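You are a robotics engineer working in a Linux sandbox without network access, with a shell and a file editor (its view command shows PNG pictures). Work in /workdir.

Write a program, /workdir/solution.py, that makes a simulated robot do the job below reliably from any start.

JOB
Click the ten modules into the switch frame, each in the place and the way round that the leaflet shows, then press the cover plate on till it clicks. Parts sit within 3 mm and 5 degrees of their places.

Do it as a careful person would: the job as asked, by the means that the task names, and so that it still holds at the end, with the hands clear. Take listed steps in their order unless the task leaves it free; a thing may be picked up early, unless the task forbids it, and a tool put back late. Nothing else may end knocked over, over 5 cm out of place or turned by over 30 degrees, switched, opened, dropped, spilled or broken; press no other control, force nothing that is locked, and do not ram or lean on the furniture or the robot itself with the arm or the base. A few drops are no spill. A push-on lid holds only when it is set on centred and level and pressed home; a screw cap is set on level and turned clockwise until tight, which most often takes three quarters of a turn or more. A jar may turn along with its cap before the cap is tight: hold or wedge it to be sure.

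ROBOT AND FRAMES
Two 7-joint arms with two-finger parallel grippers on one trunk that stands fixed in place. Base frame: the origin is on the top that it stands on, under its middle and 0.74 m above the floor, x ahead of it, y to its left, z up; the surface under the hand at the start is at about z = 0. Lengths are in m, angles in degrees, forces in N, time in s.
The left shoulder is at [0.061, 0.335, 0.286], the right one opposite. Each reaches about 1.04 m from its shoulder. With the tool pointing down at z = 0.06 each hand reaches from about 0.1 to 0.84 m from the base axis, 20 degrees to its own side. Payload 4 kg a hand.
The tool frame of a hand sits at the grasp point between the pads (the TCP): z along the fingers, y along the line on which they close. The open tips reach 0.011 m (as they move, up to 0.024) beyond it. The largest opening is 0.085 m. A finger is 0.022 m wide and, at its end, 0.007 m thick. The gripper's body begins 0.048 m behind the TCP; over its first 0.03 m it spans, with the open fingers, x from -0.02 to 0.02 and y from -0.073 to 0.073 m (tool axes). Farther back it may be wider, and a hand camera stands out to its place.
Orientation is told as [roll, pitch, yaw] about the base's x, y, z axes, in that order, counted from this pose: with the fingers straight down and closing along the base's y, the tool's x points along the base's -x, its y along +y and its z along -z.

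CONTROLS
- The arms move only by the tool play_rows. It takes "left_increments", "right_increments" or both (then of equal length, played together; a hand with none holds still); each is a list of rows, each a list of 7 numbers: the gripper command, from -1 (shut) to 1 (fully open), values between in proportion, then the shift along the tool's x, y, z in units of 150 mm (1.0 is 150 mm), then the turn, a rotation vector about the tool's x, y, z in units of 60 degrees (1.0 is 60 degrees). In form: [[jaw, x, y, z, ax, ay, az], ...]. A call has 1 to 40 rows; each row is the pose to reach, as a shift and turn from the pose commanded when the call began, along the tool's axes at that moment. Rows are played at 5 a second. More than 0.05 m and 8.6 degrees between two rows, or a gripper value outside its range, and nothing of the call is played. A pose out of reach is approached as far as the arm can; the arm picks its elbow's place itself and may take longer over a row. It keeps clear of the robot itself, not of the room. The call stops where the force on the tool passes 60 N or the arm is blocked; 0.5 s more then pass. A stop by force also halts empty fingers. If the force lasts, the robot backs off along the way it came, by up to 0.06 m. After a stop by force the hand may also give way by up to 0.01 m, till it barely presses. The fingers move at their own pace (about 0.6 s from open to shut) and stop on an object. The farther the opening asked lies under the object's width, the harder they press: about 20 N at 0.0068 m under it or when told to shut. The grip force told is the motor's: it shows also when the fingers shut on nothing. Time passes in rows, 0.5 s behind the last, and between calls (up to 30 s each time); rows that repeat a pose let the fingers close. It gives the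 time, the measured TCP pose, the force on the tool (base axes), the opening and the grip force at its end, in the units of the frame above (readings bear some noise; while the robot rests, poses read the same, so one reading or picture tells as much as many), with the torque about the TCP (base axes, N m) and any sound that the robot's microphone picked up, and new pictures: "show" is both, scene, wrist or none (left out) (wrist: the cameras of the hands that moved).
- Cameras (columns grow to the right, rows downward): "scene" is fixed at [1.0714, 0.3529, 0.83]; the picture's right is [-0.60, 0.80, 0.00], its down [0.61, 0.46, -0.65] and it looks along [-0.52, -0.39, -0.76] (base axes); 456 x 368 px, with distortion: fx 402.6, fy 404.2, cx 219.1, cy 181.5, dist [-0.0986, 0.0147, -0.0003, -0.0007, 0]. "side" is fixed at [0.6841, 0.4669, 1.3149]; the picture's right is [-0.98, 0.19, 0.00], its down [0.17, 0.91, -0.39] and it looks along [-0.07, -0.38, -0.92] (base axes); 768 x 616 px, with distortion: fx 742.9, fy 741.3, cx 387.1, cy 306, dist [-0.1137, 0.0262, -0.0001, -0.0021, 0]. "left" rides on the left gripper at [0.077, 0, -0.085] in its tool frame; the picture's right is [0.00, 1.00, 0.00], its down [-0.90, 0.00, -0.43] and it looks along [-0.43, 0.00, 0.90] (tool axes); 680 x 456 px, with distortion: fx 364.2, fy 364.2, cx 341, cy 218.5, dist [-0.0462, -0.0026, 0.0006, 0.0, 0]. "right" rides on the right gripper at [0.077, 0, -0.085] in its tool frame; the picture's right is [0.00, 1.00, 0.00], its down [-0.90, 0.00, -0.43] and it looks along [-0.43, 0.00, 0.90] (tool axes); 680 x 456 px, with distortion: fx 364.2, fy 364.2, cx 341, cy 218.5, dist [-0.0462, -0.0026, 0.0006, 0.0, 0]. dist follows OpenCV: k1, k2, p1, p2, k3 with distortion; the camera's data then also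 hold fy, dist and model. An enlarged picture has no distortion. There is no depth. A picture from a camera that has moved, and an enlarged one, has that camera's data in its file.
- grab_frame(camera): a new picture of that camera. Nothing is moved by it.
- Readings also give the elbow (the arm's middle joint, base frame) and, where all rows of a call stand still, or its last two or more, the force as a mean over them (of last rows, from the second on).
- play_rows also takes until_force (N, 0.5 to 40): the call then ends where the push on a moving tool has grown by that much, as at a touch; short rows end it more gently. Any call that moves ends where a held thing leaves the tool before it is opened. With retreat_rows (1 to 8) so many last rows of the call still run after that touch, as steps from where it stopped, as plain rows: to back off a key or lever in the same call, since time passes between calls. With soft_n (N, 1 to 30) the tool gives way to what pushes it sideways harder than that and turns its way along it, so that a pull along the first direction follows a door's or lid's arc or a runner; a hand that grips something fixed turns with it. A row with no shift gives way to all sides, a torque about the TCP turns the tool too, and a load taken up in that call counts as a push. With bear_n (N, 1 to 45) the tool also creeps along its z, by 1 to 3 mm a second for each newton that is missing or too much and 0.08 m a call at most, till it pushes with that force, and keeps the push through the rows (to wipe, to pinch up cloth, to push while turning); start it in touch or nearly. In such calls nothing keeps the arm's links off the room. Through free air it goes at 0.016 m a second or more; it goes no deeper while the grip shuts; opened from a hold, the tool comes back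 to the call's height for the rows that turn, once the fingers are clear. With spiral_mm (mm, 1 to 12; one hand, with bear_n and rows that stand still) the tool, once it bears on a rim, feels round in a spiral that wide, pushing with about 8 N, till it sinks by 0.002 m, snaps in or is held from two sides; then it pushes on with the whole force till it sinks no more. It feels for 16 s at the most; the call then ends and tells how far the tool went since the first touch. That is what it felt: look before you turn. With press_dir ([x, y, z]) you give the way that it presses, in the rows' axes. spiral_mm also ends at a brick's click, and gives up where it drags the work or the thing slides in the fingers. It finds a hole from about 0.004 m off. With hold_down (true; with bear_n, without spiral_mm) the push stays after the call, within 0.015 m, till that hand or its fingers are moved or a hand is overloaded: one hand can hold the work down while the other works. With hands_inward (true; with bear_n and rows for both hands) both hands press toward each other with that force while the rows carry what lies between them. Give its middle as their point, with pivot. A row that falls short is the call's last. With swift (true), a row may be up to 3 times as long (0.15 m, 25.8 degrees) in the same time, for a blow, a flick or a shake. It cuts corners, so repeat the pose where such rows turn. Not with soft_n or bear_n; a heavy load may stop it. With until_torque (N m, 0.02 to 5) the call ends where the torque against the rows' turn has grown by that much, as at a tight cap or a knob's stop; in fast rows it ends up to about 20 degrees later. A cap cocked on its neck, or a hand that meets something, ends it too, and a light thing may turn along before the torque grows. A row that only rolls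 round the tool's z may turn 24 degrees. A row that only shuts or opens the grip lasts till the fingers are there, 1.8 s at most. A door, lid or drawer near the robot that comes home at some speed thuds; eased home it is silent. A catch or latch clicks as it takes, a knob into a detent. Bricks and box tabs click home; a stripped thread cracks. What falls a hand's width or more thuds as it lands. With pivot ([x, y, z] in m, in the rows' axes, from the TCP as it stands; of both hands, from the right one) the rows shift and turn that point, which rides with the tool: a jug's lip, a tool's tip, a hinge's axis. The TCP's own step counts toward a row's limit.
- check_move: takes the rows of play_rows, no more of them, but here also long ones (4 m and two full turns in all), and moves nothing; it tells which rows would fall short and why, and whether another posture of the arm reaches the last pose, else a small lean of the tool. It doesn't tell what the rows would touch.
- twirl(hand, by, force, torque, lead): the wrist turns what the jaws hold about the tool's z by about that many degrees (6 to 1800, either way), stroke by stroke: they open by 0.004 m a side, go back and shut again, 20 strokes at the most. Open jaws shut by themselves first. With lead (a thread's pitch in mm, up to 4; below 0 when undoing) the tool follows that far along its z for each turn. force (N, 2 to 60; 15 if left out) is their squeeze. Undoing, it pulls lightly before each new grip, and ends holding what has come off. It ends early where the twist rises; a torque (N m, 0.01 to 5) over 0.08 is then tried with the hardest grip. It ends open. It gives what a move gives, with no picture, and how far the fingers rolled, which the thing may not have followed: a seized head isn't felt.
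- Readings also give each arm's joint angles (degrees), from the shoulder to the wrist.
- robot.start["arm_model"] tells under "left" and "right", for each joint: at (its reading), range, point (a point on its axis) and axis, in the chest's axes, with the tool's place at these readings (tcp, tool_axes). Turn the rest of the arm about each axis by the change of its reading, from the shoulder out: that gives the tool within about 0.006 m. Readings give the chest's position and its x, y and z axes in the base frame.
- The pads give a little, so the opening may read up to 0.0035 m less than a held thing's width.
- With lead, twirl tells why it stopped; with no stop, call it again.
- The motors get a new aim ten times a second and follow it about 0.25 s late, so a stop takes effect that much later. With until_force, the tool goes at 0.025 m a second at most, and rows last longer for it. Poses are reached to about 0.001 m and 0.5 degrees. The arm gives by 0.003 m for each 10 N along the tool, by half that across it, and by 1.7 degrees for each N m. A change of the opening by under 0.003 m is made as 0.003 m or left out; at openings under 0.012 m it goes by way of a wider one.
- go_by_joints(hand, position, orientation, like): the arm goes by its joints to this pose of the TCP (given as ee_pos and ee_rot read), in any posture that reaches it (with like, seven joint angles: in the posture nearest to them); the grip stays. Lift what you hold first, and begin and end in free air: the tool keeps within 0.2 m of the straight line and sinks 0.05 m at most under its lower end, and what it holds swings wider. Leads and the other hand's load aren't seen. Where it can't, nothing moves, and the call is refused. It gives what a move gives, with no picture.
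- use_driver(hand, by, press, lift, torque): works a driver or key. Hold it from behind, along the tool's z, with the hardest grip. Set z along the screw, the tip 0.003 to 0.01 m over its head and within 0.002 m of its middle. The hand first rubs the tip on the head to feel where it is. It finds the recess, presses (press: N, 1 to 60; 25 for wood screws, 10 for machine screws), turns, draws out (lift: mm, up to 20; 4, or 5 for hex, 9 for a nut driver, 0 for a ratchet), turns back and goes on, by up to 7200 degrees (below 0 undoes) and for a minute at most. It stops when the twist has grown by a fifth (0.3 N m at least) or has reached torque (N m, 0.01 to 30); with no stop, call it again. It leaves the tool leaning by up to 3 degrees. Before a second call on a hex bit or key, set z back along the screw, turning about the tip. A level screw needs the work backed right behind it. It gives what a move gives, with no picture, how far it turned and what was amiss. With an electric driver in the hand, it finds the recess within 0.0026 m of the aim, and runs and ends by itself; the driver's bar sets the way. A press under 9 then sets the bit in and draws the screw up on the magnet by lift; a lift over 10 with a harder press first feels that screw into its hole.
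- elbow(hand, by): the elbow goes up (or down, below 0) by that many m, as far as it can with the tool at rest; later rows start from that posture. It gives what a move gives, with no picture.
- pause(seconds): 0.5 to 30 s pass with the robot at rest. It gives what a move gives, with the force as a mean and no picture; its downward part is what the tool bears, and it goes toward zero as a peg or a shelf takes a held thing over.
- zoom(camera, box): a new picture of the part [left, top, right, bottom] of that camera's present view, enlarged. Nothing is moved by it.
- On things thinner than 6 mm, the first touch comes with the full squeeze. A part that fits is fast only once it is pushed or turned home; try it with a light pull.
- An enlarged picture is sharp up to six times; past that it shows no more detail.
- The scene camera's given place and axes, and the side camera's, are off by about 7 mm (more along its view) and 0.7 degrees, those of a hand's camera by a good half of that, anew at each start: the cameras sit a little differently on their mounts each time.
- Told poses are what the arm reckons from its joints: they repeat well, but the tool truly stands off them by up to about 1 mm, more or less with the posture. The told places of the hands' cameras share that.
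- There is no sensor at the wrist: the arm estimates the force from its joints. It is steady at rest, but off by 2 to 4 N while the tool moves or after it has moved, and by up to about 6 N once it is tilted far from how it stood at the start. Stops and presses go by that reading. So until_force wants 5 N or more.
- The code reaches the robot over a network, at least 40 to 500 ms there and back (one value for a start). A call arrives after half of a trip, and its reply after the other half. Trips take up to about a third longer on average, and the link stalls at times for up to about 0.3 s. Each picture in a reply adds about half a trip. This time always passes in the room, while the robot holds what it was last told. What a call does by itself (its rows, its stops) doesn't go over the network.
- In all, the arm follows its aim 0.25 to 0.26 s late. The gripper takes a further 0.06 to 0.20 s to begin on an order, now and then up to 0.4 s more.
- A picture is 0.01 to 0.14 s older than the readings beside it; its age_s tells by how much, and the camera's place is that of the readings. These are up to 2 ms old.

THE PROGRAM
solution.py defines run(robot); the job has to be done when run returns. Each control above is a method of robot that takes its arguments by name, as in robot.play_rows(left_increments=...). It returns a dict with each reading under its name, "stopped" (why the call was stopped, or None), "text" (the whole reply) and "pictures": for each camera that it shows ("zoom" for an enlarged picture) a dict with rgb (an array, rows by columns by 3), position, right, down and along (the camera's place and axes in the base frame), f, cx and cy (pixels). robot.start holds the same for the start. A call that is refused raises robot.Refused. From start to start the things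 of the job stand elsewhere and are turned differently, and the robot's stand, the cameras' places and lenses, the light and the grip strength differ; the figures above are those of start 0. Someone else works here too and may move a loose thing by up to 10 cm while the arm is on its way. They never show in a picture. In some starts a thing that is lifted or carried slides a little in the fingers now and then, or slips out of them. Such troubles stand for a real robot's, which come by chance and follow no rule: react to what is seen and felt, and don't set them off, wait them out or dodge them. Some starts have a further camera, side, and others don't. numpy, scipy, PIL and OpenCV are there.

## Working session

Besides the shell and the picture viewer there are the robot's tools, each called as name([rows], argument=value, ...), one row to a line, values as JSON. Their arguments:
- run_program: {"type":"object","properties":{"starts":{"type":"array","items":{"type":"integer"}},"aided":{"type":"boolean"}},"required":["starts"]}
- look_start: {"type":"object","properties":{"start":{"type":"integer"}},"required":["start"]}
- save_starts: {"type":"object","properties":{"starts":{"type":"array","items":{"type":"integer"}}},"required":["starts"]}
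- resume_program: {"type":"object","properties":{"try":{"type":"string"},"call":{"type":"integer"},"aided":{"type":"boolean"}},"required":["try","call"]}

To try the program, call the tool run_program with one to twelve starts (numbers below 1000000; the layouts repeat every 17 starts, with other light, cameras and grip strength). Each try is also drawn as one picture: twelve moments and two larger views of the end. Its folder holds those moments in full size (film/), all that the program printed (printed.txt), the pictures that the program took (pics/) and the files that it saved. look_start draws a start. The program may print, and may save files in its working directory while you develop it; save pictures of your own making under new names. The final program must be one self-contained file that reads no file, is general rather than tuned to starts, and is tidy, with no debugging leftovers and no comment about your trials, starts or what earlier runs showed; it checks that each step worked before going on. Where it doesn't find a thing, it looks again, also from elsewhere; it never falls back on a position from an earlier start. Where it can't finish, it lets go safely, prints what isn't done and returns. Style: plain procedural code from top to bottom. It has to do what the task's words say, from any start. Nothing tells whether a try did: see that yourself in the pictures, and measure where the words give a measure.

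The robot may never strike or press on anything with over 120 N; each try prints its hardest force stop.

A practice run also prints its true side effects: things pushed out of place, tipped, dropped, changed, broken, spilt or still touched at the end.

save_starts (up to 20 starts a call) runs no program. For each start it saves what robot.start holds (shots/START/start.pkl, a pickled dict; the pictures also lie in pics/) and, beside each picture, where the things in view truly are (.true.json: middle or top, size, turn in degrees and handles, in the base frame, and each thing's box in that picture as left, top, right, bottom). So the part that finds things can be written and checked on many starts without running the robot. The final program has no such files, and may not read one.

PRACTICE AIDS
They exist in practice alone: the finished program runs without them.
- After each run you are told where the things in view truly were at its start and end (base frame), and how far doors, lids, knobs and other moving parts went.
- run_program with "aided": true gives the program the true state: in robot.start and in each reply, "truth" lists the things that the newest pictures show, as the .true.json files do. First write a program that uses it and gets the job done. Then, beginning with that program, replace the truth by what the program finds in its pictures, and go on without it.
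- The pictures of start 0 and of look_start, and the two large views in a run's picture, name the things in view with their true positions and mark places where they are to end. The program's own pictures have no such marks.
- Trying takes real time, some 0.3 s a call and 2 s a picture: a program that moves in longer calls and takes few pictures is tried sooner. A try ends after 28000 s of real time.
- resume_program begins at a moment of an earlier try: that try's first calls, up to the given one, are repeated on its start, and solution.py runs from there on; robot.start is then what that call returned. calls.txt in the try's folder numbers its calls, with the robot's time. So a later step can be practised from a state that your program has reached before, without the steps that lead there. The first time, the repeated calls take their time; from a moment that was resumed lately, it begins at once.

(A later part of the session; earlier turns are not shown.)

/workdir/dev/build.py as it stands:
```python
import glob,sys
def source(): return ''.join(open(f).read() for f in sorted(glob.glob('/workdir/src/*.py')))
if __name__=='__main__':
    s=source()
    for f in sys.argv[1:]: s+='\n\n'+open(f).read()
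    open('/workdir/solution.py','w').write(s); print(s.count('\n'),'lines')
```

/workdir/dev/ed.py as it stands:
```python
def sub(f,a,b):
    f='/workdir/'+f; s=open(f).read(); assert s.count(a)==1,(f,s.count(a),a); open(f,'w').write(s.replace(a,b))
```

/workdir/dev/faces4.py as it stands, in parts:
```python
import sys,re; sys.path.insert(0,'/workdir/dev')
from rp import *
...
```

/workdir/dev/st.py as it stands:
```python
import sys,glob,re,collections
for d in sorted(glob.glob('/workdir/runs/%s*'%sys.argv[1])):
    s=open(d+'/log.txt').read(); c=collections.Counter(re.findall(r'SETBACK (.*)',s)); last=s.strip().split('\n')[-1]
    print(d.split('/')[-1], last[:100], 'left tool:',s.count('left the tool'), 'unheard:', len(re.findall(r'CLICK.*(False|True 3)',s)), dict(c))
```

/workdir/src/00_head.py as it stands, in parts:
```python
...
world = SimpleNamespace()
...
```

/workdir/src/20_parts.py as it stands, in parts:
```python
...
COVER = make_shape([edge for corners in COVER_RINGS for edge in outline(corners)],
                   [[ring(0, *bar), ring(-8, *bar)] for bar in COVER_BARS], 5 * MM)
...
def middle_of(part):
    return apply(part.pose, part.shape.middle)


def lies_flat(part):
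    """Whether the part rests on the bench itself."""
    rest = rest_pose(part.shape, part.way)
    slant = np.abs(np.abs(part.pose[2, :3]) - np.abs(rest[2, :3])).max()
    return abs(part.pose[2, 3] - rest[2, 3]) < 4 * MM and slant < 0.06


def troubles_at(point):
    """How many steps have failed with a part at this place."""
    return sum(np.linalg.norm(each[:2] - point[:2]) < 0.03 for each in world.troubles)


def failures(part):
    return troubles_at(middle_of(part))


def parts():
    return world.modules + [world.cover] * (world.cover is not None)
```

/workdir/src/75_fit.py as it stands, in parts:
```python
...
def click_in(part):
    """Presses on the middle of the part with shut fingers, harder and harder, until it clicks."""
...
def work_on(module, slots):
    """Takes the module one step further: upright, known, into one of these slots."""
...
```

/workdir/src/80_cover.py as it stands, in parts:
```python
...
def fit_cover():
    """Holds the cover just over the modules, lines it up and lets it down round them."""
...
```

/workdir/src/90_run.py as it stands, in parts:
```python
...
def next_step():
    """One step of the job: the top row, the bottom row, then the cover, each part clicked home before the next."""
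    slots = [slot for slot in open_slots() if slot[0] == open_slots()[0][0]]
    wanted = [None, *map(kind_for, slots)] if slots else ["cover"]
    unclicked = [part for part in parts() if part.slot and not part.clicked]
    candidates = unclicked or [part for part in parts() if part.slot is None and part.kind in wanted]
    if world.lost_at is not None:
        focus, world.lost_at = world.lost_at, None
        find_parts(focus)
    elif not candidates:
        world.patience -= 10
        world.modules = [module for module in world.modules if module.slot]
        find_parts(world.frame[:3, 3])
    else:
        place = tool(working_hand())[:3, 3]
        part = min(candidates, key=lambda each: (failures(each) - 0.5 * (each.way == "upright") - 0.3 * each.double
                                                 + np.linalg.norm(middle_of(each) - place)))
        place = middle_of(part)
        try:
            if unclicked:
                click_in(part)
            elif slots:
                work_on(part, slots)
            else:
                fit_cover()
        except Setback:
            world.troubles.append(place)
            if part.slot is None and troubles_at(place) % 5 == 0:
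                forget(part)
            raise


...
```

View /workdir/runs/023_start48/v686_158_frame.jpg

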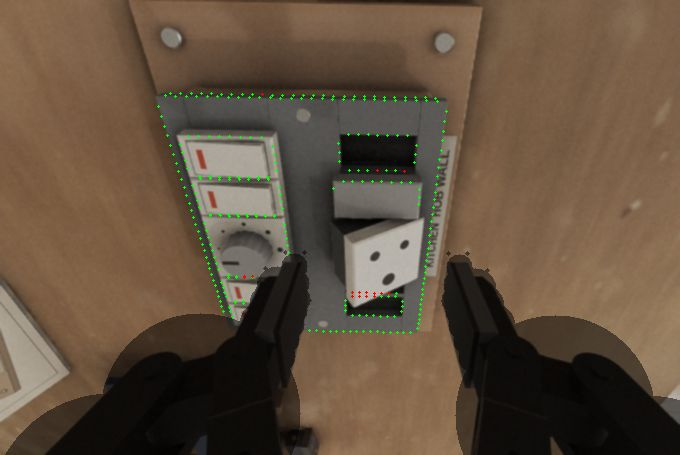

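```bash
cd /workdir; cat > /tmp/e.py <<'EOF'
import sys; sys.path.insert(0,'/workdir/dev')
from ed import sub
sub('src/20_parts.py','''def troubles_at(point):''','''def is_stray(part):
    """Whether this is a module that has come to lie on top of something."""
    return part.shape is not COVER and part.slot is None and not lies_flat(part)


def troubles_at(point):''')
sub('src/90_run.py','''    """One step of the job: the top row, the bottom row, then the cover, each part clicked home before the next."""
''','''    """One step of the job: the top row, the bottom row, then the cover, each part clicked home before the next.

    Strays are taken down first, as they may be in the way.
    """
''')
sub('src/90_run.py','''    candidates = unclicked or [part for part in parts() if part.slot is None and part.kind in wanted]
''','''    loose = [part for part in parts() if part.slot is None and part.kind in wanted]
    candidates = list(filter(is_stray, parts())) + (unclicked or loose)
''')
sub('src/90_run.py','''        part = min(candidates, key=lambda each: (failures(each) - 0.5 * (each.way == "upright") - 0.3 * each.double
                                                 + np.linalg.norm(middle_of(each) - place)))
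''','''        part = min(candidates, key=lambda each: (failures(each) - 3 * is_stray(each) - 0.5 * (each.way == "upright")
                                                 - 0.3 * each.double + np.linalg.norm(middle_of(each) - place)))
''')
sub('src/90_run.py','''            if unclicked:
                click_in(part)
            elif slots:
                work_on(part, slots)
            else:
                fit_cover()
''','''            if part.slot:
                click_in(part)
            elif part is world.cover:
                fit_cover()
            else:
                work_on(part, slots)
''')
EOF
python3 /tmp/e.py; python3 dev/names.py; awk 'length>120' src/*.py; python3 dev/build.py dev/log.py dev/drop.py dev/aid.py; cat src/10_geom.py src/30_arm.py src/40_move.py
```

```text
unused ['run'] longest line 120
2258 lines
# ---------------------------------------------------------------- poses

def turn(axis, degrees):
    """Rotation matrix about an axis."""
    axis = np.asarray(axis, float)
    return Rotation.from_rotvec(axis / np.linalg.norm(axis) * np.radians(degrees)).as_matrix()


def axes_along(direction):
    """Axes whose z has this direction."""
    return Rotation.align_vectors([direction], [Z])[0].as_matrix()


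def pose(position=(0, 0, 0), axes=np.eye(3)):
    result = np.eye(4)
    result[:3, :3], result[:3, 3] = axes, position
    return result


def flat_pose(x, y, z, yaw):
    return pose((x, y, z), turn(Z, yaw))


def apply(T, points):
    return np.asarray(points) @ T[:3, :3].T + T[:3, 3]


def shifted(T, shift):
    return pose(T[:3, 3] + shift, T[:3, :3])


def nudged(T, step):
    """T shifted by step[:3] and turned about its own origin by the rotation vector step[3:]."""
    return pose(T[:3, 3] + step[:3], Rotation.from_rotvec(step[3:]).as_matrix() @ T[:3, :3])


def apart(A, B):
    """Distance and angle between two poses."""
    angle = Rotation.from_matrix(A[:3, :3].T @ B[:3, :3]).magnitude()
    return np.linalg.norm(A[:3, 3] - B[:3, 3]), np.degrees(angle)


def heading(direction):
    return np.degrees(np.arctan2(direction[1], direction[0]))


def first(entries):
    return entries[0]


def grid(*ranges):
    return np.stack(np.meshgrid(*ranges, indexing="ij"), -1).reshape(-1, len(ranges))


# ---------------------------------------------------------------- shapes

def ring(z, half_x, half_y, x=0, y=0):
    """Corners in m of a level rectangle given in mm."""
    return np.array([[x + a * half_x, y + b * half_y, z] for a, b in ((1, 1), (-1, 1), (-1, -1), (1, -1))]) * MM


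def outline(corners):
    return list(zip(corners, np.roll(corners, -1, 0)))


def loft_edges(rings):
    edges = [edge for corners in rings for edge in outline(corners)]
    return edges + [edge for low, high in zip(rings, rings[1:]) for edge in zip(low, high)]


def make_shape(edges, solids, spacing):
    """A shape is a set of points along its edges, and the convex solids that can hide them."""
    points, tangents = [], []
    for a, b in edges:
        length = np.linalg.norm(b - a)
        count = int(length / spacing)
        for k in range(count if count > 1 else 0):
            points.append(a + (b - a) * (k + 1) / (count + 1))
            tangents.append((b - a) / length)
    solids = [np.vstack(solid) for solid in solids]
    corners = np.vstack(solids)
    low, high = corners.min(0), corners.max(0)
    return SimpleNamespace(points=np.array(points), tangents=np.array(tangents), solids=solids, corners=corners,
                           planes=[np.unique(ConvexHull(solid).equations.round(6), axis=0) for solid in solids],
                           middle=(low + high) / 2, radius=np.linalg.norm(high - low) / 2)


def hidden(points, eye, shape, T):
    """Which points the shape, standing at T, hides from the eye."""
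    back = np.linalg.inv(T)
    eye = apply(back, eye)
    rays = apply(back, points) - eye
    result = np.zeros(len(points), bool)
    for planes in shape.planes:
        rate = rays @ planes[:, :3].T
        cross = -(planes[:, :3] @ eye + planes[:, 3] + 0.1 * MM) / np.where(np.abs(rate) < 1e-9, 1e-9, rate)
        enter = np.where(rate <= -1e-9, cross, 0).max(1)
        leave = np.where(rate > -1e-9, cross, 1).min(1)
        result |= enter < np.minimum(leave, 1)
    return result


# ---------------------------------------------------------------- the arms and what they must not touch

def read_arm(model, chest):
    """Shoulder, link lengths and joint senses, found by turning all joints of the model back to zero."""
    points, axes = np.array(model["point"] + [model["tcp"]]), np.array(model["axis"])
    tool_axes = np.array(model["tool_axes"]).T
    for i, angle in enumerate(model["at"]):
        back = turn(axes[i], -angle)
        points[i + 1:] = (points[i + 1:] - points[i]) @ back.T + points[i]
        axes[i + 1:] = axes[i + 1:] @ back.T
        tool_axes = back @ tool_axes
    points += chest
    limits = np.array(model["range"])
    limits[2], limits[5, 0] = (-110, 110), 3  # the shoulder is never turned over, and the wrist is bent one way only
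    return SimpleNamespace(shoulder=np.append(points[0, :2], points[1, 2]), lengths=np.diff(points[1::2, 2]),
                           senses=axes.round().sum(1), tool_axes=tool_axes.round(), limits=limits)


def forward(hand, postures):
    """Elbows, wrists and tool poses for rows of joint angles."""
    arm = world.arms[hand]
    angles = np.atleast_2d(postures) * arm.senses
    upper = Rotation.from_euler("ZYZ", angles[:, :3], degrees=True).as_matrix()
    lower = upper @ Rotation.from_rotvec(angles[:, 3:4] * Y, degrees=True).as_matrix()
    last = lower @ Rotation.from_euler("ZYZ", angles[:, 4:], degrees=True).as_matrix()
    elbows = arm.shoulder + arm.lengths[0] * upper[:, :, 2]
    wrists = elbows + arm.lengths[1] * lower[:, :, 2]
    tools = np.tile(np.eye(4), (len(angles), 1, 1))
    tools[:, :3, :3], tools[:, :3, 3] = last @ arm.tool_axes, wrists + arm.lengths[2] * last[:, :, 2]
    return elbows, wrists, tools


def ball_joint_angles(axes):
    """Both sets of z-y-z angles that give these axes."""
    angles = np.degrees([np.arctan2(axes[:, 1, 2], axes[:, 0, 2]), np.arccos(np.clip(axes[:, 2, 2], -1, 1)),
                         np.arctan2(axes[:, 2, 1], -axes[:, 2, 0])]).T
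    return angles, angles * [1, -1, 1] + [180, 0, 180]


def backward(hand, T):
    """Rows of joint angles that put the tool at T, with the elbow at various places."""
    arm = world.arms[hand]
    upper_arm, forearm, hand_length = arm.lengths
    span = T[:3, 3] - hand_length * T[:3, 2] - arm.shoulder
    length = np.linalg.norm(span)
    if not 0.25 < length < upper_arm + forearm - 0.008:
        return np.zeros((0, 7))
    along = span / length
    across = np.cross(along, Z) / np.linalg.norm(along[:2])
    foot = (upper_arm ** 2 + length ** 2 - forearm ** 2) / (2 * length)
    swivel = np.radians(np.arange(-65, 66, 10))[:, None]
    elbows = foot * along + np.sqrt(upper_arm ** 2 - foot ** 2) * (
        np.cos(swivel) * np.cross(across, along) + np.sin(swivel) * across)
    upper, lower = elbows / upper_arm, (span - elbows) / forearm
    hinge = np.cross(upper, lower)
    hinge /= np.linalg.norm(hinge, axis=1, keepdims=True)
    bend = np.degrees(np.arccos(np.sum(upper * lower, 1, keepdims=True)))
    shoulders = ball_joint_angles(np.stack([np.cross(hinge, upper), hinge, upper], 2))
    wrists = ball_joint_angles(np.stack([np.cross(hinge, lower), hinge, lower], 1) @ T[:3, :3] @ arm.tool_axes.T)
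    postures = (np.vstack([np.hstack([a, bend, b]) for a in shoulders for b in wrists]) * arm.senses + 180) % 360 - 180
    return postures[within_limits(hand, postures)]


def within_limits(hand, postures):
    low, high = world.arms[hand].limits.T
    return np.all((postures > low + 7) & (postures < high - 7), -1)


def tip_depth(gap):
    """How far the fingertips reach beyond the TCP at this opening."""
    return (np.sqrt(57 ** 2 - (gap / MM / 2 - 6.1) ** 2) - 32.8) * MM


def hand_balls(gap):
    """The hand as balls in the tool frame: rows of x, y, z and radius."""
    half, tip = gap / MM / 2, tip_depth(gap) / MM
    finger = [(x, half + 3.5, tip - z, 3.5) for x in (-7.5, 0, 7.5) for z in (3.5, 10, 17, 24, 31)]
    finger += [(x, half + y, tip, 0) for x in (-11, 11) for y in (0, 7)] + [(x, half + 13, tip - 6, 0) for x in (-8, 8)]
    finger += [(x, half + 8, tip - z, 5.5) for x in (-3.5, 3.5) for z in (11, 20, 29, 38)]
    finger += [(0, half + 16, tip - 55, 19), (0, 34 + 0.6 * half, tip / 2 - 65, 18), (0, 52 + half / 5, -75, 18)]
    finger += [(0, 18, -72, 27), (55, 25, -157, 28)]
    body = [(-43, 0, -104, 24), (81, 0, -101, 23)] + [(0, 0, -z, 42) for z in range(120, 310, 30)]
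    return np.vstack([finger, np.multiply(finger, [1, -1, 1, 1]), body]) * MM


def point_balls(points):
    return np.c_[points, np.zeros(len(points))]


def placed(T, balls):
    """Balls given in the frame of T, for one pose or a stack of them."""
    middles = balls[:, :3] @ np.swapaxes(T[..., :3, :3], -1, -2) + T[..., None, :3, 3]
    return np.concatenate([middles, np.broadcast_to(balls[:, 3:], middles[..., :1].shape)], -1)


def link_balls(hand, postures, outset=0.6):
    """The upper arm, from this share of its length on, and the forearm as balls; one set for each posture."""
    elbows, wrists, _ = forward(hand, postures)
    shoulder = world.arms[hand].shoulder
    middles = np.concatenate([np.linspace(shoulder + outset * (elbows - shoulder), elbows, 7, axis=1),
                              np.linspace(elbows, wrists, 7, axis=1)], 1)
    return np.concatenate([middles, np.full(middles[..., :1].shape, 0.058)], -1)


def block(T, low, high):
    """An obstacle: the box between two corners in the frame of T, as its pose and half sizes."""
    return T @ pose(np.add(low, high) / 2), np.subtract(high, low) / 2


def grown(blocks, margin):
    return [(T, half + margin) for T, half in blocks]


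def beam(a, b, radius):
    """An obstacle round the line from a to b."""
    return block(pose(a, axes_along(b - a)), (-radius,) * 3, (radius, radius, np.linalg.norm(b - a) + radius))


def part_blocks(part):
    """The part as obstacles: its body, and what stands out of its face."""
    blocks = [block(part.pose, part.shape.corners.min(0), part.shape.corners.max(0))]
    knob = KNOBS.get(part.kind or ("fan regulator" if part.double else "light switch"))
    if knob:
        blocks.append(block(part.pose, np.multiply(knob, (-MM, -MM, 0)), np.multiply(knob, MM)))
    return blocks


def solid_blocks(part):
    """The part as blocks that follow its shape."""
    return [block(part.pose, solid.min(0), solid.max(0)) for solid in part.shape.solids]


def all_part_blocks(spare=None):
    return [each for part in parts() if part is not spare for each in part_blocks(part)]


def stand():
    """The robot's post, mast, head and arm columns, each as its two ends and its radius."""
    lines = [((0, 0, 0), (0, 0, 0.06), 0.05), ((0, 0, 0.1), (-0.17, 0, 0.85), 0.035),
             ((-0.17, -0.04, 0.9), (-0.17, 0.04, 0.9), 0.07)]
    lines += [(arm.shoulder * [1, 1, 0], arm.shoulder, 0.052) for arm in world.arms.values()]
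    return [(np.array(a), np.array(b), radius) for a, b, radius in lines]


def frame_block():
    return block(world.frame, (-0.083, -0.068, -FRAME_HEIGHT), (0.083, 0.068, 0))


def board_block():
    return block(world.frame, (-0.122, -0.087, -FRAME_HEIGHT), (0.122, 0.087, BOARD_HEIGHT - FRAME_HEIGHT))


def leaflet_blocks():
    half, slant = LEAFLET_WIDTH / 2 + 0.005, LEAFLET_HEIGHT / np.cos(np.radians(LEAFLET_LEAN))
    return [block(world.leaflet @ pose(axes=turn(X, -LEAFLET_LEAN)), (-half, 0, 0), (half, 0.01, slant)),
            block(world.leaflet, (-half, 0.12, 0), (half, LEAFLET_DEPTH, LEAFLET_HEIGHT)),
            block(world.leaflet, (-half, 0.06, 0), (half, 0.12, LEAFLET_HEIGHT / 2))]


def furniture():
    """The leaflet, the frame with its board, and the cover's battens, as far as they have been found."""
    return leaflet_blocks() + ([] if world.frame is None else [frame_block(), board_block()]) + world.battens


def big_things():
    """What can hide a module on the bench."""
    return leaflet_blocks() + [frame_block()] + (part_blocks(world.cover) if world.cover else [])


def room_blocks():
    """The bench, the wall and the robot's stand."""
    bench, wall = block(pose(), (-2, -2, -1), (2, 2, 0)), block(world.wall, (-2, 0, 0), (2, 1, 2))
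    return [bench, wall] + [beam(*line) for line in stand()]


def obstacles(hand, spare=None, as_now=False):
    """All that this hand and its arm must keep clear of, the other arm parked or as it is now.

    Spare is a part to leave out.
    """
    other = other_hand(hand)
    elbow, wrist, T = (each[0] for each in forward(other, joints(other) if as_now else world.parking[other]))
    blocks = [beam(world.arms[other].shoulder, elbow, 0.06), beam(elbow, wrist, 0.06),
              block(T, (-0.1, -0.1, -0.31), (0.1, 0.1, 0.03))]
    return stacked(blocks + room_blocks() + furniture() + all_part_blocks(spare) + world.clutter)


def stacked(blocks):
    poses, halves = (np.array(each) for each in zip(*blocks))
    return np.linalg.inv(poses), halves


def clearance(balls, blocks):
    """The least distance from each set of balls to the stacked blocks."""
    backs, halves = blocks
    local = (balls[..., :3] @ backs[:, :3, :3].reshape(-1, 3).T).reshape(*balls.shape[:-1], -1, 3) + backs[:, :3, 3]
    beyond = np.abs(local) - halves
    distance = np.linalg.norm(np.maximum(beyond, 0), axis=-1) + np.minimum(beyond.max(-1), 0)
    return (distance.min(-1) - balls[..., 3]).min(-1)


def screened(points, eye, blocks):
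    """Which points the stacked blocks hide from the eye."""
    backs, halves = blocks
    origins = backs[:, :3, :3] @ eye + backs[:, :3, 3]
    rays = np.einsum("bij,nj->nbi", backs[:, :3, :3], points - eye) + 1e-12
    near, far = (-np.sign(rays) * halves - origins) / rays, (np.sign(rays) * halves - origins) / rays
    return np.any(near.max(-1) < np.minimum(far.min(-1), 0.995), 1)


def screens_for(part=None):
    """The frame and all other parts, as stacked blocks that can hide this part."""
    others = [each for other in parts() if other is not part for each in solid_blocks(other)]
    return stacked(grown([frame_block()] + others, -MM / 2))


def best_posture(hand, T, blocks, near):
    """The easiest posture for this tool pose that keeps the arm clear, and its cost; near is the posture before."""
    postures = backward(hand, T)
    if not len(postures):
        return None, np.inf
    room = clearance(link_balls(hand, postures), blocks)
    low, high = world.arms[hand].limits.T
    spare = np.minimum(postures - low, high - postures)
    elbows = forward(hand, postures)[0]
    cost = (np.abs(postures - near).max(1) / 100 + np.abs(postures - near).sum(1) / 400
            + 12 * (elbows[:, 2].max() - elbows[:, 2]) + 30 * np.maximum(0.1 - room, 0)
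            + np.maximum(28 - spare, 0).sum(1) / 10 + np.maximum(45 - postures[:, 3], 0) / 15
            + np.maximum(np.abs(postures[:, 4]) - 90, 0) / 50 + np.where(room < 0.025, np.inf, 0))
    return postures[cost.argmin()], cost.min()


def direct_legs(hand, start, end):
    """The straight line in joint angles, cut into legs on which the tool goes straight enough for go_by_joints."""
    track = forward(hand, np.linspace(start, end, 15))[2][:, :3, 3]
    if (np.linalg.norm(track - np.linspace(track[0], track[-1], 15), axis=1).max() < 0.15
            and track[:, 2].min() > min(track[0, 2], track[-1, 2]) - 0.03):
        return [end]
    return direct_legs(hand, start, (start + end) / 2) + direct_legs(hand, (start + end) / 2, end)


def room_on(hand, postures, balls, blocks):
    """The places of the tool in these postures, and the clearances of the hand and of the arm."""
    tools = forward(hand, postures)[2]
    rooms = clearance(placed(tools, balls), blocks), clearance(link_balls(hand, postures), blocks)
    return tools[:, :3, 3], np.column_stack(rooms)


def way_is_free(hand, way, balls, blocks, ends, growth, margins=(0.028, 0.04)):
    """Whether straight lines through these postures keep the hand and the arm clear by the margins.

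    Ends holds the places and clearances at the outset and the goal; from there the clearance must grow at this rate.
    """
    for stride, (start, end) in product((6, 1), list(zip(way, way[1:]))):
        count = int(np.max(np.abs(end - start) / (1.5, 1.5, 1.5, 1.5, 3, 3, 5))) + 6
        places, room = room_on(hand, np.linspace(start, end, count)[stride // 2::stride], balls, blocks)
        needed = ends[1] - 0.004 + growth * np.linalg.norm(places[:, None] - ends[0], axis=2)[..., None]
        if np.any(room < np.minimum(needed.min(1), margins)):
            return False
    return True


def plan_way(hand, goal, balls, blocks, detour):
    """Postures that lead from the present one to the goal: straight, over a rise or, with detour, round about."""
    start = joints(hand)
    ends = room_on(hand, np.array([start, goal]), balls, blocks)
    ways = [[start, goal]]
    for lift, stops in product(np.outer([3, 6, 10, 15, 22, 30], np.eye(7)[1]), ([0.5], [0.8], [0.2], [0, 1])):
        ways.append([start, *(start + np.outer(stops, goal - start) - lift), goal])
    for growth, way in product((0.2, 0.05), [] if detour else ways):
        if within_limits(hand, np.array(way))[1:-1].all() and way_is_free(hand, way, balls, blocks, ends, growth):
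            return way
    trees = [[start]], [[goal]]
    for margins, spread in product(((0.028, 0.04), (0.018, 0.02)), np.repeat([8, 15, 25, 40], 2)):
        vias = start + world.random.uniform(0, 1, (60, 1)) * (goal - start) + world.random.normal(0, spread, (60, 7))
        vias = vias[within_limits(hand, vias)]
        tools = forward(hand, vias)[2]
        vias = vias[(clearance(placed(tools, balls), blocks) > 0.05) & (tools[:, 2, 2] < -0.4)]
        for via in sorted(vias, key=lambda q: np.abs(q - start).max() + np.abs(q - goal).max()):
            links = [next((way for way in tree[:1] + sorted(tree[1:], key=lambda way: np.abs(way[-1] - via).sum())[:2]
                           if way_is_free(hand, [way[-1], via], balls, blocks, ends, 0.03, margins)), None)
                     for tree in trees]
            if all(links):
                return links[0] + [via] + links[1][::-1]
            for tree, way in zip(trees, links):
                if way:
                    tree.append(way + [via])
    raise Setback("no free way for the arm")


# ---------------------------------------------------------------- moving

def command(name, **arguments):
    """Calls the robot and keeps its readings."""
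    try:
        reply = getattr(world.robot, name)(**arguments)
    except world.robot.Refused as refusal:
        raise Setback(f"{name} was refused: {refusal}") from None
    world.now.update(reply)
    world.clicks += any(word in str(reply.get("heard")) for word in ("snap", "click"))
    return reply


def other_hand(hand):
    return HANDS[hand == HANDS[0]]


def tool(hand):
    axes = Rotation.from_euler("xyz", world.now[hand + "_ee_rot"], degrees=True).as_matrix()
    return pose(world.now[hand + "_ee_pos"], axes @ DOWN)


def joints(hand):
    return np.array(world.now[hand + "_joint angles"], float)


def opening(hand):
    return world.now[hand + "_finger_gap"]


def slide(hand, T=None, gap=None, step=0.02, rest=2, **options):
    """Moves the tool straight to T, with the fingers told to take this gap, and lets it come to rest."""
    if gap is not None:
        world.gaps[hand] = gap
    change = np.eye(4) if T is None else np.linalg.inv(tool(hand)) @ T
    shift, twist = change[:3, 3], Rotation.from_matrix(change[:3, :3]).as_rotvec(degrees=True)
    count = int(min(max(np.linalg.norm(shift) / step, np.linalg.norm(twist) / 4), 39 - rest)) + 1
    jaw = 2 * world.gaps[hand] / FULL_OPENING - 1
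    rows = [np.r_[jaw, part * shift / 0.15, part * twist / 60].tolist()
            for part in np.minimum(np.arange(1, count + rest + 1) / count, 1)]
    return command("play_rows", **{hand + "_increments": rows}, **options)


def slide_exactly(hand, T, **options):
    for _ in range(3):
        distance, angle = apart(tool(hand), T)
        if distance < 0.5 * MM and angle < 0.4:
            return
        if slide(hand, T, **options)["stopped"]:
            raise Setback("the hand met something")


def lower(hand, T, force=10):
    """Moves slowly to T, or until the hand is pushed back. Returns how far above T it has stopped."""
    slide(hand, T, step=0.005, until_force=force)
    return tool(hand)[2, 3] - T[2, 3]


def rise(hand, height):
    """Lifts the tool straight up. After a hard push one move falls short."""
    T = shifted(tool(hand), height * Z)
    slide(hand, T, step=0.012, rest=1)
    if apart(tool(hand), T)[0] > 0.005:
        slide(hand, T, step=0.012, rest=1)


def travel(hand, T, posture, load=np.zeros((0, 4)), spare=None):
    """Goes through free air to the tool pose T; load is what the hand holds, as balls in the tool frame."""
    balls = np.vstack([hand_balls(opening(hand)), load])
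    for attempt in range(4):
        way = plan_way(hand, posture, balls, obstacles(hand, spare, as_now=True), detour=attempt > 0)
        legs = [leg for start, end in zip(way, way[1:]) for leg in direct_legs(hand, start, end)]
        try:
            for like, goal in zip(legs, list(forward(hand, legs)[2][:-1]) + [T]):
                angles = Rotation.from_matrix(goal[:3, :3] @ DOWN).as_euler("xyz", degrees=True)
                reply = command("go_by_joints", hand=hand, position=goal[:3, 3].tolist(),
                                orientation=angles.tolist(), like=like.tolist())
                if reply["stopped"]:
                    break
        except Setback:
            continue
        if apart(tool(hand), T)[0] > 0.01:
            raise Setback("the arm was stopped on its way")
        return
    raise Setback("the arm found no way")


def parking_posture(hand):
    """A posture with the hand drawn up before its own shoulder, out of the other one's way."""
    shoulder = world.arms[hand].shoulder
    blocks = stacked(room_blocks() + furniture())
    choices = []
    for outward, yaw in grid([0.1, 0.05, 0, -0.05, -0.1], [0, 90]):
        T = pose(shoulder + [0.21, outward * np.sign(shoulder[1]), 0.09], turn(Z, yaw) @ DOWN)
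        if clearance(np.array([[*T[:3, 3] + 0.1 * Z, 0.11]]), blocks) > 0.03:
            posture, cost = best_posture(hand, T, blocks, np.array([0, -15, 0, 110, 0, 85, 90]))
            choices.append((cost - 6 * outward, posture))
    return cheapest(choices, "no place to park the arm")[1]


def park(hand):
    posture = np.append(world.parking[hand][:6], joints(hand)[6].clip(-160, 160))
    travel(hand, forward(hand, posture)[2][0], posture)
    world.parked.add(hand)


def working_hand():
    return min(HANDS, key=lambda hand: hand in world.parked)


def take_turn(hand):
    """Makes this hand the working one."""
    if other_hand(hand) not in world.parked:
        park(other_hand(hand))
    world.parked.discard(hand)


def cheapest(choices, complaint):
    """The choice with the lowest cost, which is its first entry."""
    best = min(choices, key=first, default=(np.inf,))
    if best[0] == np.inf:
        raise Setback(complaint)
    return best
```

run_program(starts=[48,27,30,45], aided=true)

```text
start 48: the program ran to its end; ended at 5557 s after 2363 calls; force stops 0; side effects: none; picture: runs/024_start48/film.png
truly, at the start (base frame, m): light switch middle [0.357, -0.14, 0.011], turned -8.0 degrees; light switch middle [0.245, -0.045, 0.011], turned -92.0 degrees; fan regulator middle [0.338, -0.226, 0.022], turned 72.0 degrees; light switch middle [0.631, -0.191, 0.011], turned 118.0 degrees; light switch middle [0.376, 0.019, 0.011], turned -136.0 degrees; power switch middle [0.665, -0.086, 0.011], turned 176.0 degrees; indicator module middle [0.477, -0.03, 0.011], turned -14.0 degrees; socket module middle [0.932, 0.082, 0.016], turned 155.0 degrees; blank module middle [0.532, -0.121, 0.01], turned 45.0 degrees; charger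 module middle [0.442, 0.249, 0.01], turned -26.0 degrees; cover plate middle [0.908, -0.128, 0.022], turned 176.0 degrees; leaflet middle [0.62, -0.346, 0.133], turned -180.0 degrees; insulating tape roll middle [0.16, -0.378, 0.009], turned -180.0 degrees
truly, at the end (base frame, m): light switch middle [0.676, -0.014, 0.044], turned -180.0 degrees; light switch middle [0.586, -0.014, 0.044], turned -180.0 degrees; fan regulator middle [0.62, -0.014, 0.048], turned -180.0 degrees; light switch middle [1.02, -0.055, 0.011], turned 18.0 degrees; light switch middle [0.654, -0.014, 0.044], turned -180.0 degrees; power switch middle [0.448, -0.169, 0.018], turned 89.0 degrees; indicator module middle [0.429, -0.064, 0.017], turned 150.0 degrees; socket module middle [0.932, 0.082, 0.016], turned 155.0 degrees; blank module middle [0.545, -0.145, 0.016], turned 120.0 degrees; charger module middle [0.599, 0.187, 0.016], turned -120.0 degrees; cover plate middle [0.876, -0.174, 0.022], turned 167.0 degrees; batten rest middle [0.896, -0.134, 0.009], turned 171.0 degrees; leaflet middle [0.62, -0.346, 0.133], turned -180.0 degrees
CRASH RuntimeError('dev guard')

start 27: the program ran to its end; ended at 2251 s after 1216 calls; force stops 0; side effects: none; picture: runs/024_start27/film.png
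truly, at the start (base frame, m): light switch middle [0.342, -0.199, 0.011], turned 107.0 degrees; light switch middle [0.187, -0.136, 0.011], turned -157.0 degrees; fan regulator middle [0.308, 0.023, 0.022], turned 113.0 degrees; light switch middle [0.15, 0.003, 0.011], turned -125.0 degrees; light switch middle [0.472, -0.088, 0.011], turned -59.0 degrees; power switch middle [0.33, -0.079, 0.011], turned 94.0 degrees; indicator module middle [0.407, 0.015, 0.011], turned 138.0 degrees; socket module middle [0.581, -0.136, 0.016], turned -134.0 degrees; blank module middle [0.452, -0.176, 0.01], turned 19.0 degrees; charger module middle [0.274, -0.167, 0.01], turned -75.0 degrees; cover plate middle [0.876, -0.05, 0.022], turned -153.0 degrees; leaflet middle [0.62, -0.346, 0.133], turned -180.0 degrees; insulating tape roll middle [0.16, -0.378, 0.009], turned -180.0 degrees
truly, at the end (base frame, m): light switch middle [0.586, -0.014, 0.044], turned -180.0 degrees; light switch middle [0.564, -0.014, 0.044], turned 180.0 degrees; fan regulator middle [0.62, -0.014, 0.048], turned -180.0 degrees; light switch middle [0.654, -0.014, 0.044], turned -180.0 degrees; light switch middle [0.676, -0.014, 0.044], turned -180.0 degrees; power switch middle [0.676, 0.058, 0.044], turned -180.0 degrees; indicator module middle [0.654, 0.058, 0.043], turned -180.0 degrees; socket module middle [0.62, 0.058, 0.042], turned -180.0 degrees; blank module middle [0.586, 0.058, 0.042], turned -180.0 degrees; charger module middle [0.564, 0.058, 0.042], turned -180.0 degrees; cover plate middle [0.62, 0.022, 0.052], turned 180.0 degrees; insulating tape roll middle [0.16, -0.378, 0.009], turned -180.0 degrees

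start 30: the program ran to its end; ended at 1346 s after 756 calls; force stops 0; side effects: none; picture: runs/024_start30/film.png
truly, at the start (base frame, m): light switch middle [0.538, -0.191, 0.011], turned 35.0 degrees; light switch middle [0.132, -0.08, 0.011], turned 173.0 degrees; fan regulator middle [0.261, 0.065, 0.022], turned -164.0 degrees; light switch middle [0.103, -0.154, 0.011], turned -171.0 degrees; light switch middle [0.384, -0.184, 0.011], turned 42.0 degrees; power switch middle [0.408, -0.106, 0.011], turned -105.0 degrees; indicator module middle [0.276, -0.047, 0.011], turned 85.0 degrees; socket module middle [0.568, 0.182, 0.016], turned -51.0 degrees; blank module middle [0.203, -0.161, 0.01], turned -129.0 degrees; charger module middle [0.269, 0.181, 0.01], turned 167.0 degrees; cover plate middle [0.642, -0.063, 0.022], turned -179.0 degrees; leaflet middle [0.419, -0.353, 0.133], turned 179.0 degrees; batten rest middle [0.642, -0.063, 0.009], turned 178.0 degrees
truly, at the end (base frame, m): light switch middle [0.476, -0.014, 0.044], turned 180.0 degrees; light switch middle [0.386, -0.014, 0.044], turned -180.0 degrees; fan regulator middle [0.42, -0.014, 0.048], turned -180.0 degrees; light switch middle [0.364, -0.014, 0.044], turned -180.0 degrees; light switch middle [0.454, -0.014, 0.044], turned -180.0 degrees; power switch middle [0.476, 0.058, 0.044], turned 180.0 degrees; indicator module middle [0.454, 0.058, 0.043], turned -180.0 degrees; socket module middle [0.42, 0.058, 0.042], turned -180.0 degrees; blank module middle [0.386, 0.058, 0.042], turned -180.0 degrees; charger module middle [0.364, 0.058, 0.042], turned 180.0 degrees; cover plate middle [0.42, 0.022, 0.052], turned 180.0 degrees; leaflet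 middle [0.419, -0.353, 0.133], turned 179.0 degrees

start 45: the program ran to its end; ended at 2119 s after 1128 calls; force stops 0; side effects: none; picture: runs/024_start45/film.png
truly, at the start (base frame, m): light switch middle [0.341, -0.141, 0.011], turned 146.0 degrees; light switch middle [0.342, 0.168, 0.011], turned 57.0 degrees; fan regulator middle [0.176, 0.12, 0.022], turned -139.0 degrees; light switch middle [0.333, -0.216, 0.011], turned -156.0 degrees; light switch middle [0.572, 0.211, 0.011], turned 85.0 degrees; power switch middle [0.309, -0.077, 0.011], turned 82.0 degrees; indicator module middle [0.421, -0.068, 0.011], turned -63.0 degrees; socket module middle [0.767, 0.144, 0.016], turned 19.0 degrees; blank module middle [0.429, -0.216, 0.01], turned 156.0 degrees; charger module middle [0.609, -0.106, 0.01], turned -12.0 degrees; cover plate middle [0.869, -0.094, 0.022], turned -159.0 degrees; leaflet middle [0.72, -0.34, 0.133], turned -180.0 degrees
truly, at the end (base frame, m): light switch middle [0.654, -0.014, 0.044], turned -180.0 degrees; light switch middle [0.564, -0.014, 0.044], turned -180.0 degrees; fan regulator middle [0.62, -0.014, 0.048], turned 180.0 degrees; light switch middle [0.586, -0.014, 0.044], turned -180.0 degrees; light switch middle [0.676, -0.014, 0.044], turned -180.0 degrees; power switch middle [0.676, 0.058, 0.044], turned -180.0 degrees; indicator module middle [0.654, 0.058, 0.043], turned -180.0 degrees; socket module middle [0.62, 0.058, 0.042], turned -180.0 degrees; blank module middle [0.586, 0.058, 0.042], turned -180.0 degrees; charger module middle [0.564, 0.058, 0.042], turned -180.0 degrees; cover plate middle [0.62, 0.022, 0.052], turned -180.0 degrees; insulating tape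 roll middle [0.16, -0.378, 0.009], turned -180.0 degrees
```

```bash
cd /workdir; python3 dev/st.py 024; grep -nE "DROP|DRAG|SETBACK|MISSED|PARTS|TRUTH" runs/024_start48/log.txt | cut -c1-200 | head -90
```

```text
024_start27 [1216 2251s] END 0 wall 1695 cpu 233 left tool: 2 unheard: 0 {'the part has slipped out of the fingers': 8, 'the part is not between the fingers': 2}
024_start30 [756 1346s] END 0 wall 1048 cpu 105 left tool: 0 unheard: 0 {'the part has slipped out of the fingers': 4, 'no hand can bring the cover to the frame': 20}
024_start45 [1128 2119s] END 0 wall 1568 cpu 154 left tool: 6 unheard: 0 {'the part has slipped out of the fingers': 9, 'the arm was stopped on its way': 3}
024_start48 [2361 5557s] END 7 wall 4502 cpu 1086 left tool: 0 unheard: 0 {'the part has slipped out of the fingers': 4, 'a part is not where it was': 13, 'the part cannot be taken as planned': 2, 'the part is not between the fingers': 2}
60:[60 154s] PARTS 10 True [(array([ 0.156, -0.354]), array([0.035, 0.023]))]
199:[195 430s] DROP light switch/upright (587.4 -53.4 82.3 | 168.6 6.2)
202:[197 434s] next_step SETBACK the part has slipped out of the fingers
209:[203 449s] PARTS 10 True [(array([ 0.156, -0.354]), array([0.035, 0.023])), (array([0.294, 0.2  ]), array([0.012, 0.014])), (array([0.752, 0.278]), array([0.014, 0.012]))]
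319:[308 641s] DROP light switch/upright (653.9 -9.0 106.4 | -178.3 2.3)
322:[310 645s] next_step SETBACK the part has slipped out of the fingers
327:[314 653s] PARTS 10 True [(array([ 0.156, -0.354]), array([0.035, 0.023])), (array([0.752, 0.278]), array([0.014, 0.012]))]
356:[339 711s] DROP None/side (978.8 -136.2 107.1 | -161.1 6.8)
359:[341 715s] next_step SETBACK the part has slipped out of the fingers
380:[387 805s] TRUTH FALSE 62.4 ('light switch', [1.018, -0.062, 0.018], 4.0, 40)
382:[387 805s] PARTS 10 True [(array([ 0.162, -0.38 ]), array([0.036, 0.034]))]
384:[387 805s] DRAG blank/upright (976.5 -98.3 5.6 | -4.1 41.6) right (953.7 -101.4 60.8 | 20.0 45.0) [-0.025 -0.043  0.   ]
427:[461 997s] TRUTH FALSE 62.8 ('light switch', [1.021, -0.064, 0.011], 15.0, 85)
429:[461 997s] PARTS 10 True [(array([ 0.169, -0.373]), array([0.035, 0.037])), (array([ 0.82 , -0.186]), array([0.038, 0.028])), (array([ 0.874, -0.222]), array([0.01 , 0.022])), (array([ 0.96, -0.23
433:[465 1016s] look_again SETBACK a part is not where it was
468:[530 1158s] TRUTH FALSE 36.8 ('light switch', [1.021, -0.064, 0.011], 15.0, 85)
469:[530 1158s] PARTS 10 True [(array([ 0.162, -0.38 ]), array([0.036, 0.034])), (array([ 0.82 , -0.178]), array([0.046, 0.028])), (array([ 0.916, -0.23 ]), array([0.022, 0.068]))]
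473:[533 1179s] look_again SETBACK a part is not where it was
503:[592 1310s] TRUTH FALSE 36.5 ('light switch', [1.021, -0.064, 0.011], 15.0, 85)
504:[592 1310s] PARTS 10 True [(array([ 0.16 , -0.378]), array([0.034, 0.032])), (array([ 0.811, -0.193]), array([0.024, 0.043])), (array([ 0.914, -0.232]), array([0.018, 0.066]))]
508:[595 1332s] look_again SETBACK a part is not where it was
543:[651 1462s] TRUTH FALSE 72.2 ('light switch', [1.021, -0.064, 0.011], 15.0, 85)
545:[651 1462s] PARTS 10 True [(array([ 0.162, -0.379]), array([0.034, 0.034])), (array([ 0.811, -0.193]), array([0.024, 0.043])), (array([ 0.916, -0.23 ]), array([0.022, 0.068]))]
658:[754 1680s] DROP light switch/upright (574.6 -13.1 101.0 | 172.2 4.3)
661:[756 1684s] next_step SETBACK the part has slipped out of the fingers
708:[834 1833s] TRUTH ok 1.8 ('light switch', [0.601, 0.022, 0.064], 101.0, 81)
709:[834 1833s] PARTS 10 True [(array([ 0.16, -0.38]), array([0.032, 0.032])), (array([ 0.824, -0.188]), array([0.033, 0.03 ])), (array([ 0.88 , -0.222]), array([0.011, 0.033])), (array([ 0.964, -0.22
777:[896 1979s] look_again SETBACK a part is not where it was
819:[967 2139s] TRUTH FALSE 69.5 ('light switch', [1.021, -0.064, 0.011], 15.0, 85)
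821:[967 2139s] PARTS 10 True [(array([ 0.16, -0.38]), array([0.036, 0.036])), (array([ 0.822, -0.184]), array([0.036, 0.026])), (array([ 0.88 , -0.224]), array([0.012, 0.02 ])), (array([ 0.962, -0.23
823:[967 2139s] DRAG blank/upright (962.0 -80.5 47.3 | -94.7 43.1) right (959.7 -82.1 110.8 | 20.0 45.0) [-0.052 -0.03   0.   ]
872:[1042 2328s] TRUTH FALSE 106.0 ('light switch', [1.021, -0.064, 0.011], 15.0, 85)
873:[1042 2328s] PARTS 10 True [(array([ 0.16 , -0.378]), array([0.038, 0.032])), (array([ 0.818, -0.202]), array([0.018, 0.032])), (array([ 0.884, -0.222]), array([0.02, 0.01])), (array([ 0.964, -0.2
875:[1042 2328s] DRAG None/side (926.6 -133.4 22.4 | -182.9 82.4) right (928.6 -133.9 57.8 | 0.0 45.0) [-0.06  0.    0.  ]
921:[1134 2535s] TRUTH FALSE 195.2 ('light switch', [1.021, -0.064, 0.011], 15.0, 85)
922:[1134 2535s] PARTS 10 True [(array([ 0.16, -0.38]), array([0.036, 0.036]))]
926:[1137 2560s] look_again SETBACK a part is not where it was
963:[1206 2700s] TRUTH FALSE 193.4 ('light switch', [1.021, -0.064, 0.011], 15.0, 85)
965:[1206 2700s] PARTS 10 True [(array([ 0.16, -0.38]), array([0.036, 0.032]))]
970:[1211 2748s] look_again SETBACK a part is not where it was
995:[1272 2865s] TRUTH FALSE 208.9 ('light switch', [1.021, -0.064, 0.011], 15.0, 85)
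996:[1272 2865s] PARTS 10 True [(array([ 0.162, -0.38 ]), array([0.036, 0.034]))]
1000:[1275 2886s] look_again SETBACK a part is not where it was
1031:[1343 3007s] TRUTH FALSE 213.8 ('light switch', [1.021, -0.064, 0.011], 15.0, 85)
1032:[1343 3007s] PARTS 10 True [(array([ 0.162, -0.38 ]), array([0.036, 0.034])), (array([ 0.798, -0.15 ]), array([0.078, 0.026])), (array([ 0.935, -0.236]), array([0.026, 0.024]))]
1034:[1343 3007s] DRAG None/end (892.0 -214.3 68.2 | 87.0 79.5) right (869.7 -214.9 114.7 | -160.0 30.0) [-0.03   0.052  0.   ]
1085:[1441 3251s] TRUTH FALSE 192.5 ('light switch', [1.021, -0.064, 0.011], 15.0, 85)
1087:[1441 3251s] PARTS 10 True [(array([ 0.162, -0.38 ]), array([0.036, 0.034])), (array([ 0.161, -0.357]), array([0.017, 0.029])), (array([ 0.802, -0.145]), array([0.075, 0.018]))]
1092:[1444 3267s] next_step SETBACK the part cannot be taken as planned
1103:[1452 3280s] next_step SETBACK the part is not between the fingers
1162:[1566 3560s] TRUTH FALSE 10.0 ('light switch', [1.021, -0.064, 0.011], 15.0, 85)
1163:[1566 3560s] PARTS 10 True [(array([ 0.162, -0.38 ]), array([0.036, 0.034])), (array([ 0.884, -0.183]), array([0.068, 0.098]))]
1165:[1566 3560s] DRAG None/side (1031.2 -65.0 17.0 | 14.0 84.6) right (999.2 -74.9 52.6 | -160.0 60.0) [-0.035  0.02   0.   ]
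1201:[1631 3740s] TRUTH FALSE 12.1 ('light switch', [1.021, -0.064, 0.011], 15.0, 85)
1202:[1631 3740s] PARTS 10 True [(array([ 0.158, -0.38 ]), array([0.036, 0.034])), (array([ 0.876, -0.172]), array([0.076, 0.097]))]
1204:[1631 3740s] DRAG None/face (1001.6 -70.6 28.5 | 14.8 38.6) right (993.6 -73.5 55.5 | -160.0 60.0) [0.   0.06 0.  ]
1239:[1696 3895s] TRUTH FALSE 39.9 ('light switch', [1.02, -0.055, 0.011], 18.0, 85)
1240:[1696 3895s] PARTS 10 True [(array([ 0.158, -0.38 ]), array([0.036, 0.034])), (array([ 0.875, -0.173]), array([0.075, 0.098]))]
1244:[1699 3918s] look_again SETBACK a part is not where it was
1303:[1814 4208s] TRUTH FALSE 200.3 ('light switch', [1.02, -0.055, 0.011], 18.0, 85)
1305:[1814 4208s] PARTS 10 True [(array([ 0.16, -0.38]), array([0.036, 0.036]))]
1310:[1817 4227s] next_step SETBACK the part cannot be taken as planned
1321:[1825 4243s] next_step SETBACK the part is not between the fingers
1375:[1932 4499s] TRUTH FALSE 216.9 ('light switch', [0.676, -0.014, 0.044], -180.0, 0)
1376:[1932 4499s] PARTS 10 True [(array([ 0.16 , -0.378]), array([0.034, 0.032]))]
1380:[1935 4528s] look_again SETBACK a part is not where it was
1431:[2044 4772s] TRUTH FALSE 193.8 ('light switch', [1.02, -0.055, 0.011], 18.0, 85)
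1432:[2044 4772s] PARTS 10 True [(array([ 0.16, -0.38]), array([0.038, 0.035]))]
1436:[2047 4796s] look_again SETBACK a part is not where it was
1466:[2112 4911s] TRUTH FALSE 178.9 ('light switch', [1.02, -0.055, 0.011], 18.0, 85)
1467:[2112 4911s] PARTS 10 True [(array([ 0.158, -0.38 ]), array([0.036, 0.034]))]
1472:[2116 4945s] look_again SETBACK a part is not where it was
1507:[2182 5080s] TRUTH FALSE 196.3 ('light switch', [1.02, -0.055, 0.011], 18.0, 85)
1508:[2182 5080s] PARTS 10 True [(array([ 0.16, -0.38]), array([0.036, 0.036])), (array([ 0.801, -0.168]), array([0.068, 0.018])), (array([ 0.87 , -0.242]), array([0.009, 0.019])), (array([ 0.948, -0.
1512:[2185 5122s] look_again SETBACK a part is not where it was
1538:[2247 5241s] TRUTH FALSE 196.1 ('light switch', [1.02, -0.055, 0.011], 18.0, 85)
1539:[2247 5241s] PARTS 10 True [(array([ 0.162, -0.38 ]), array([0.036, 0.034]))]
1544:[2251 5266s] look_again SETBACK a part is not where it was
1593:[2349 5490s] TRUTH FALSE 14.2 ('light switch', [1.02, -0.055, 0.011], 18.0, 85)
1594:[2349 5490s] PARTS 10 True [(array([ 0.162, -0.38 ]), array([0.036, 0.034])), (array([ 0.883, -0.186]), array([0.069, 0.095]))]
1596:[2349 5490s] DRAG None/side (1016.9 -51.2 8.1 | 35.8 54.1) right (990.2 -60.4 61.3 | -180.0 60.0) [-0.03   0.052  0.   ]
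```

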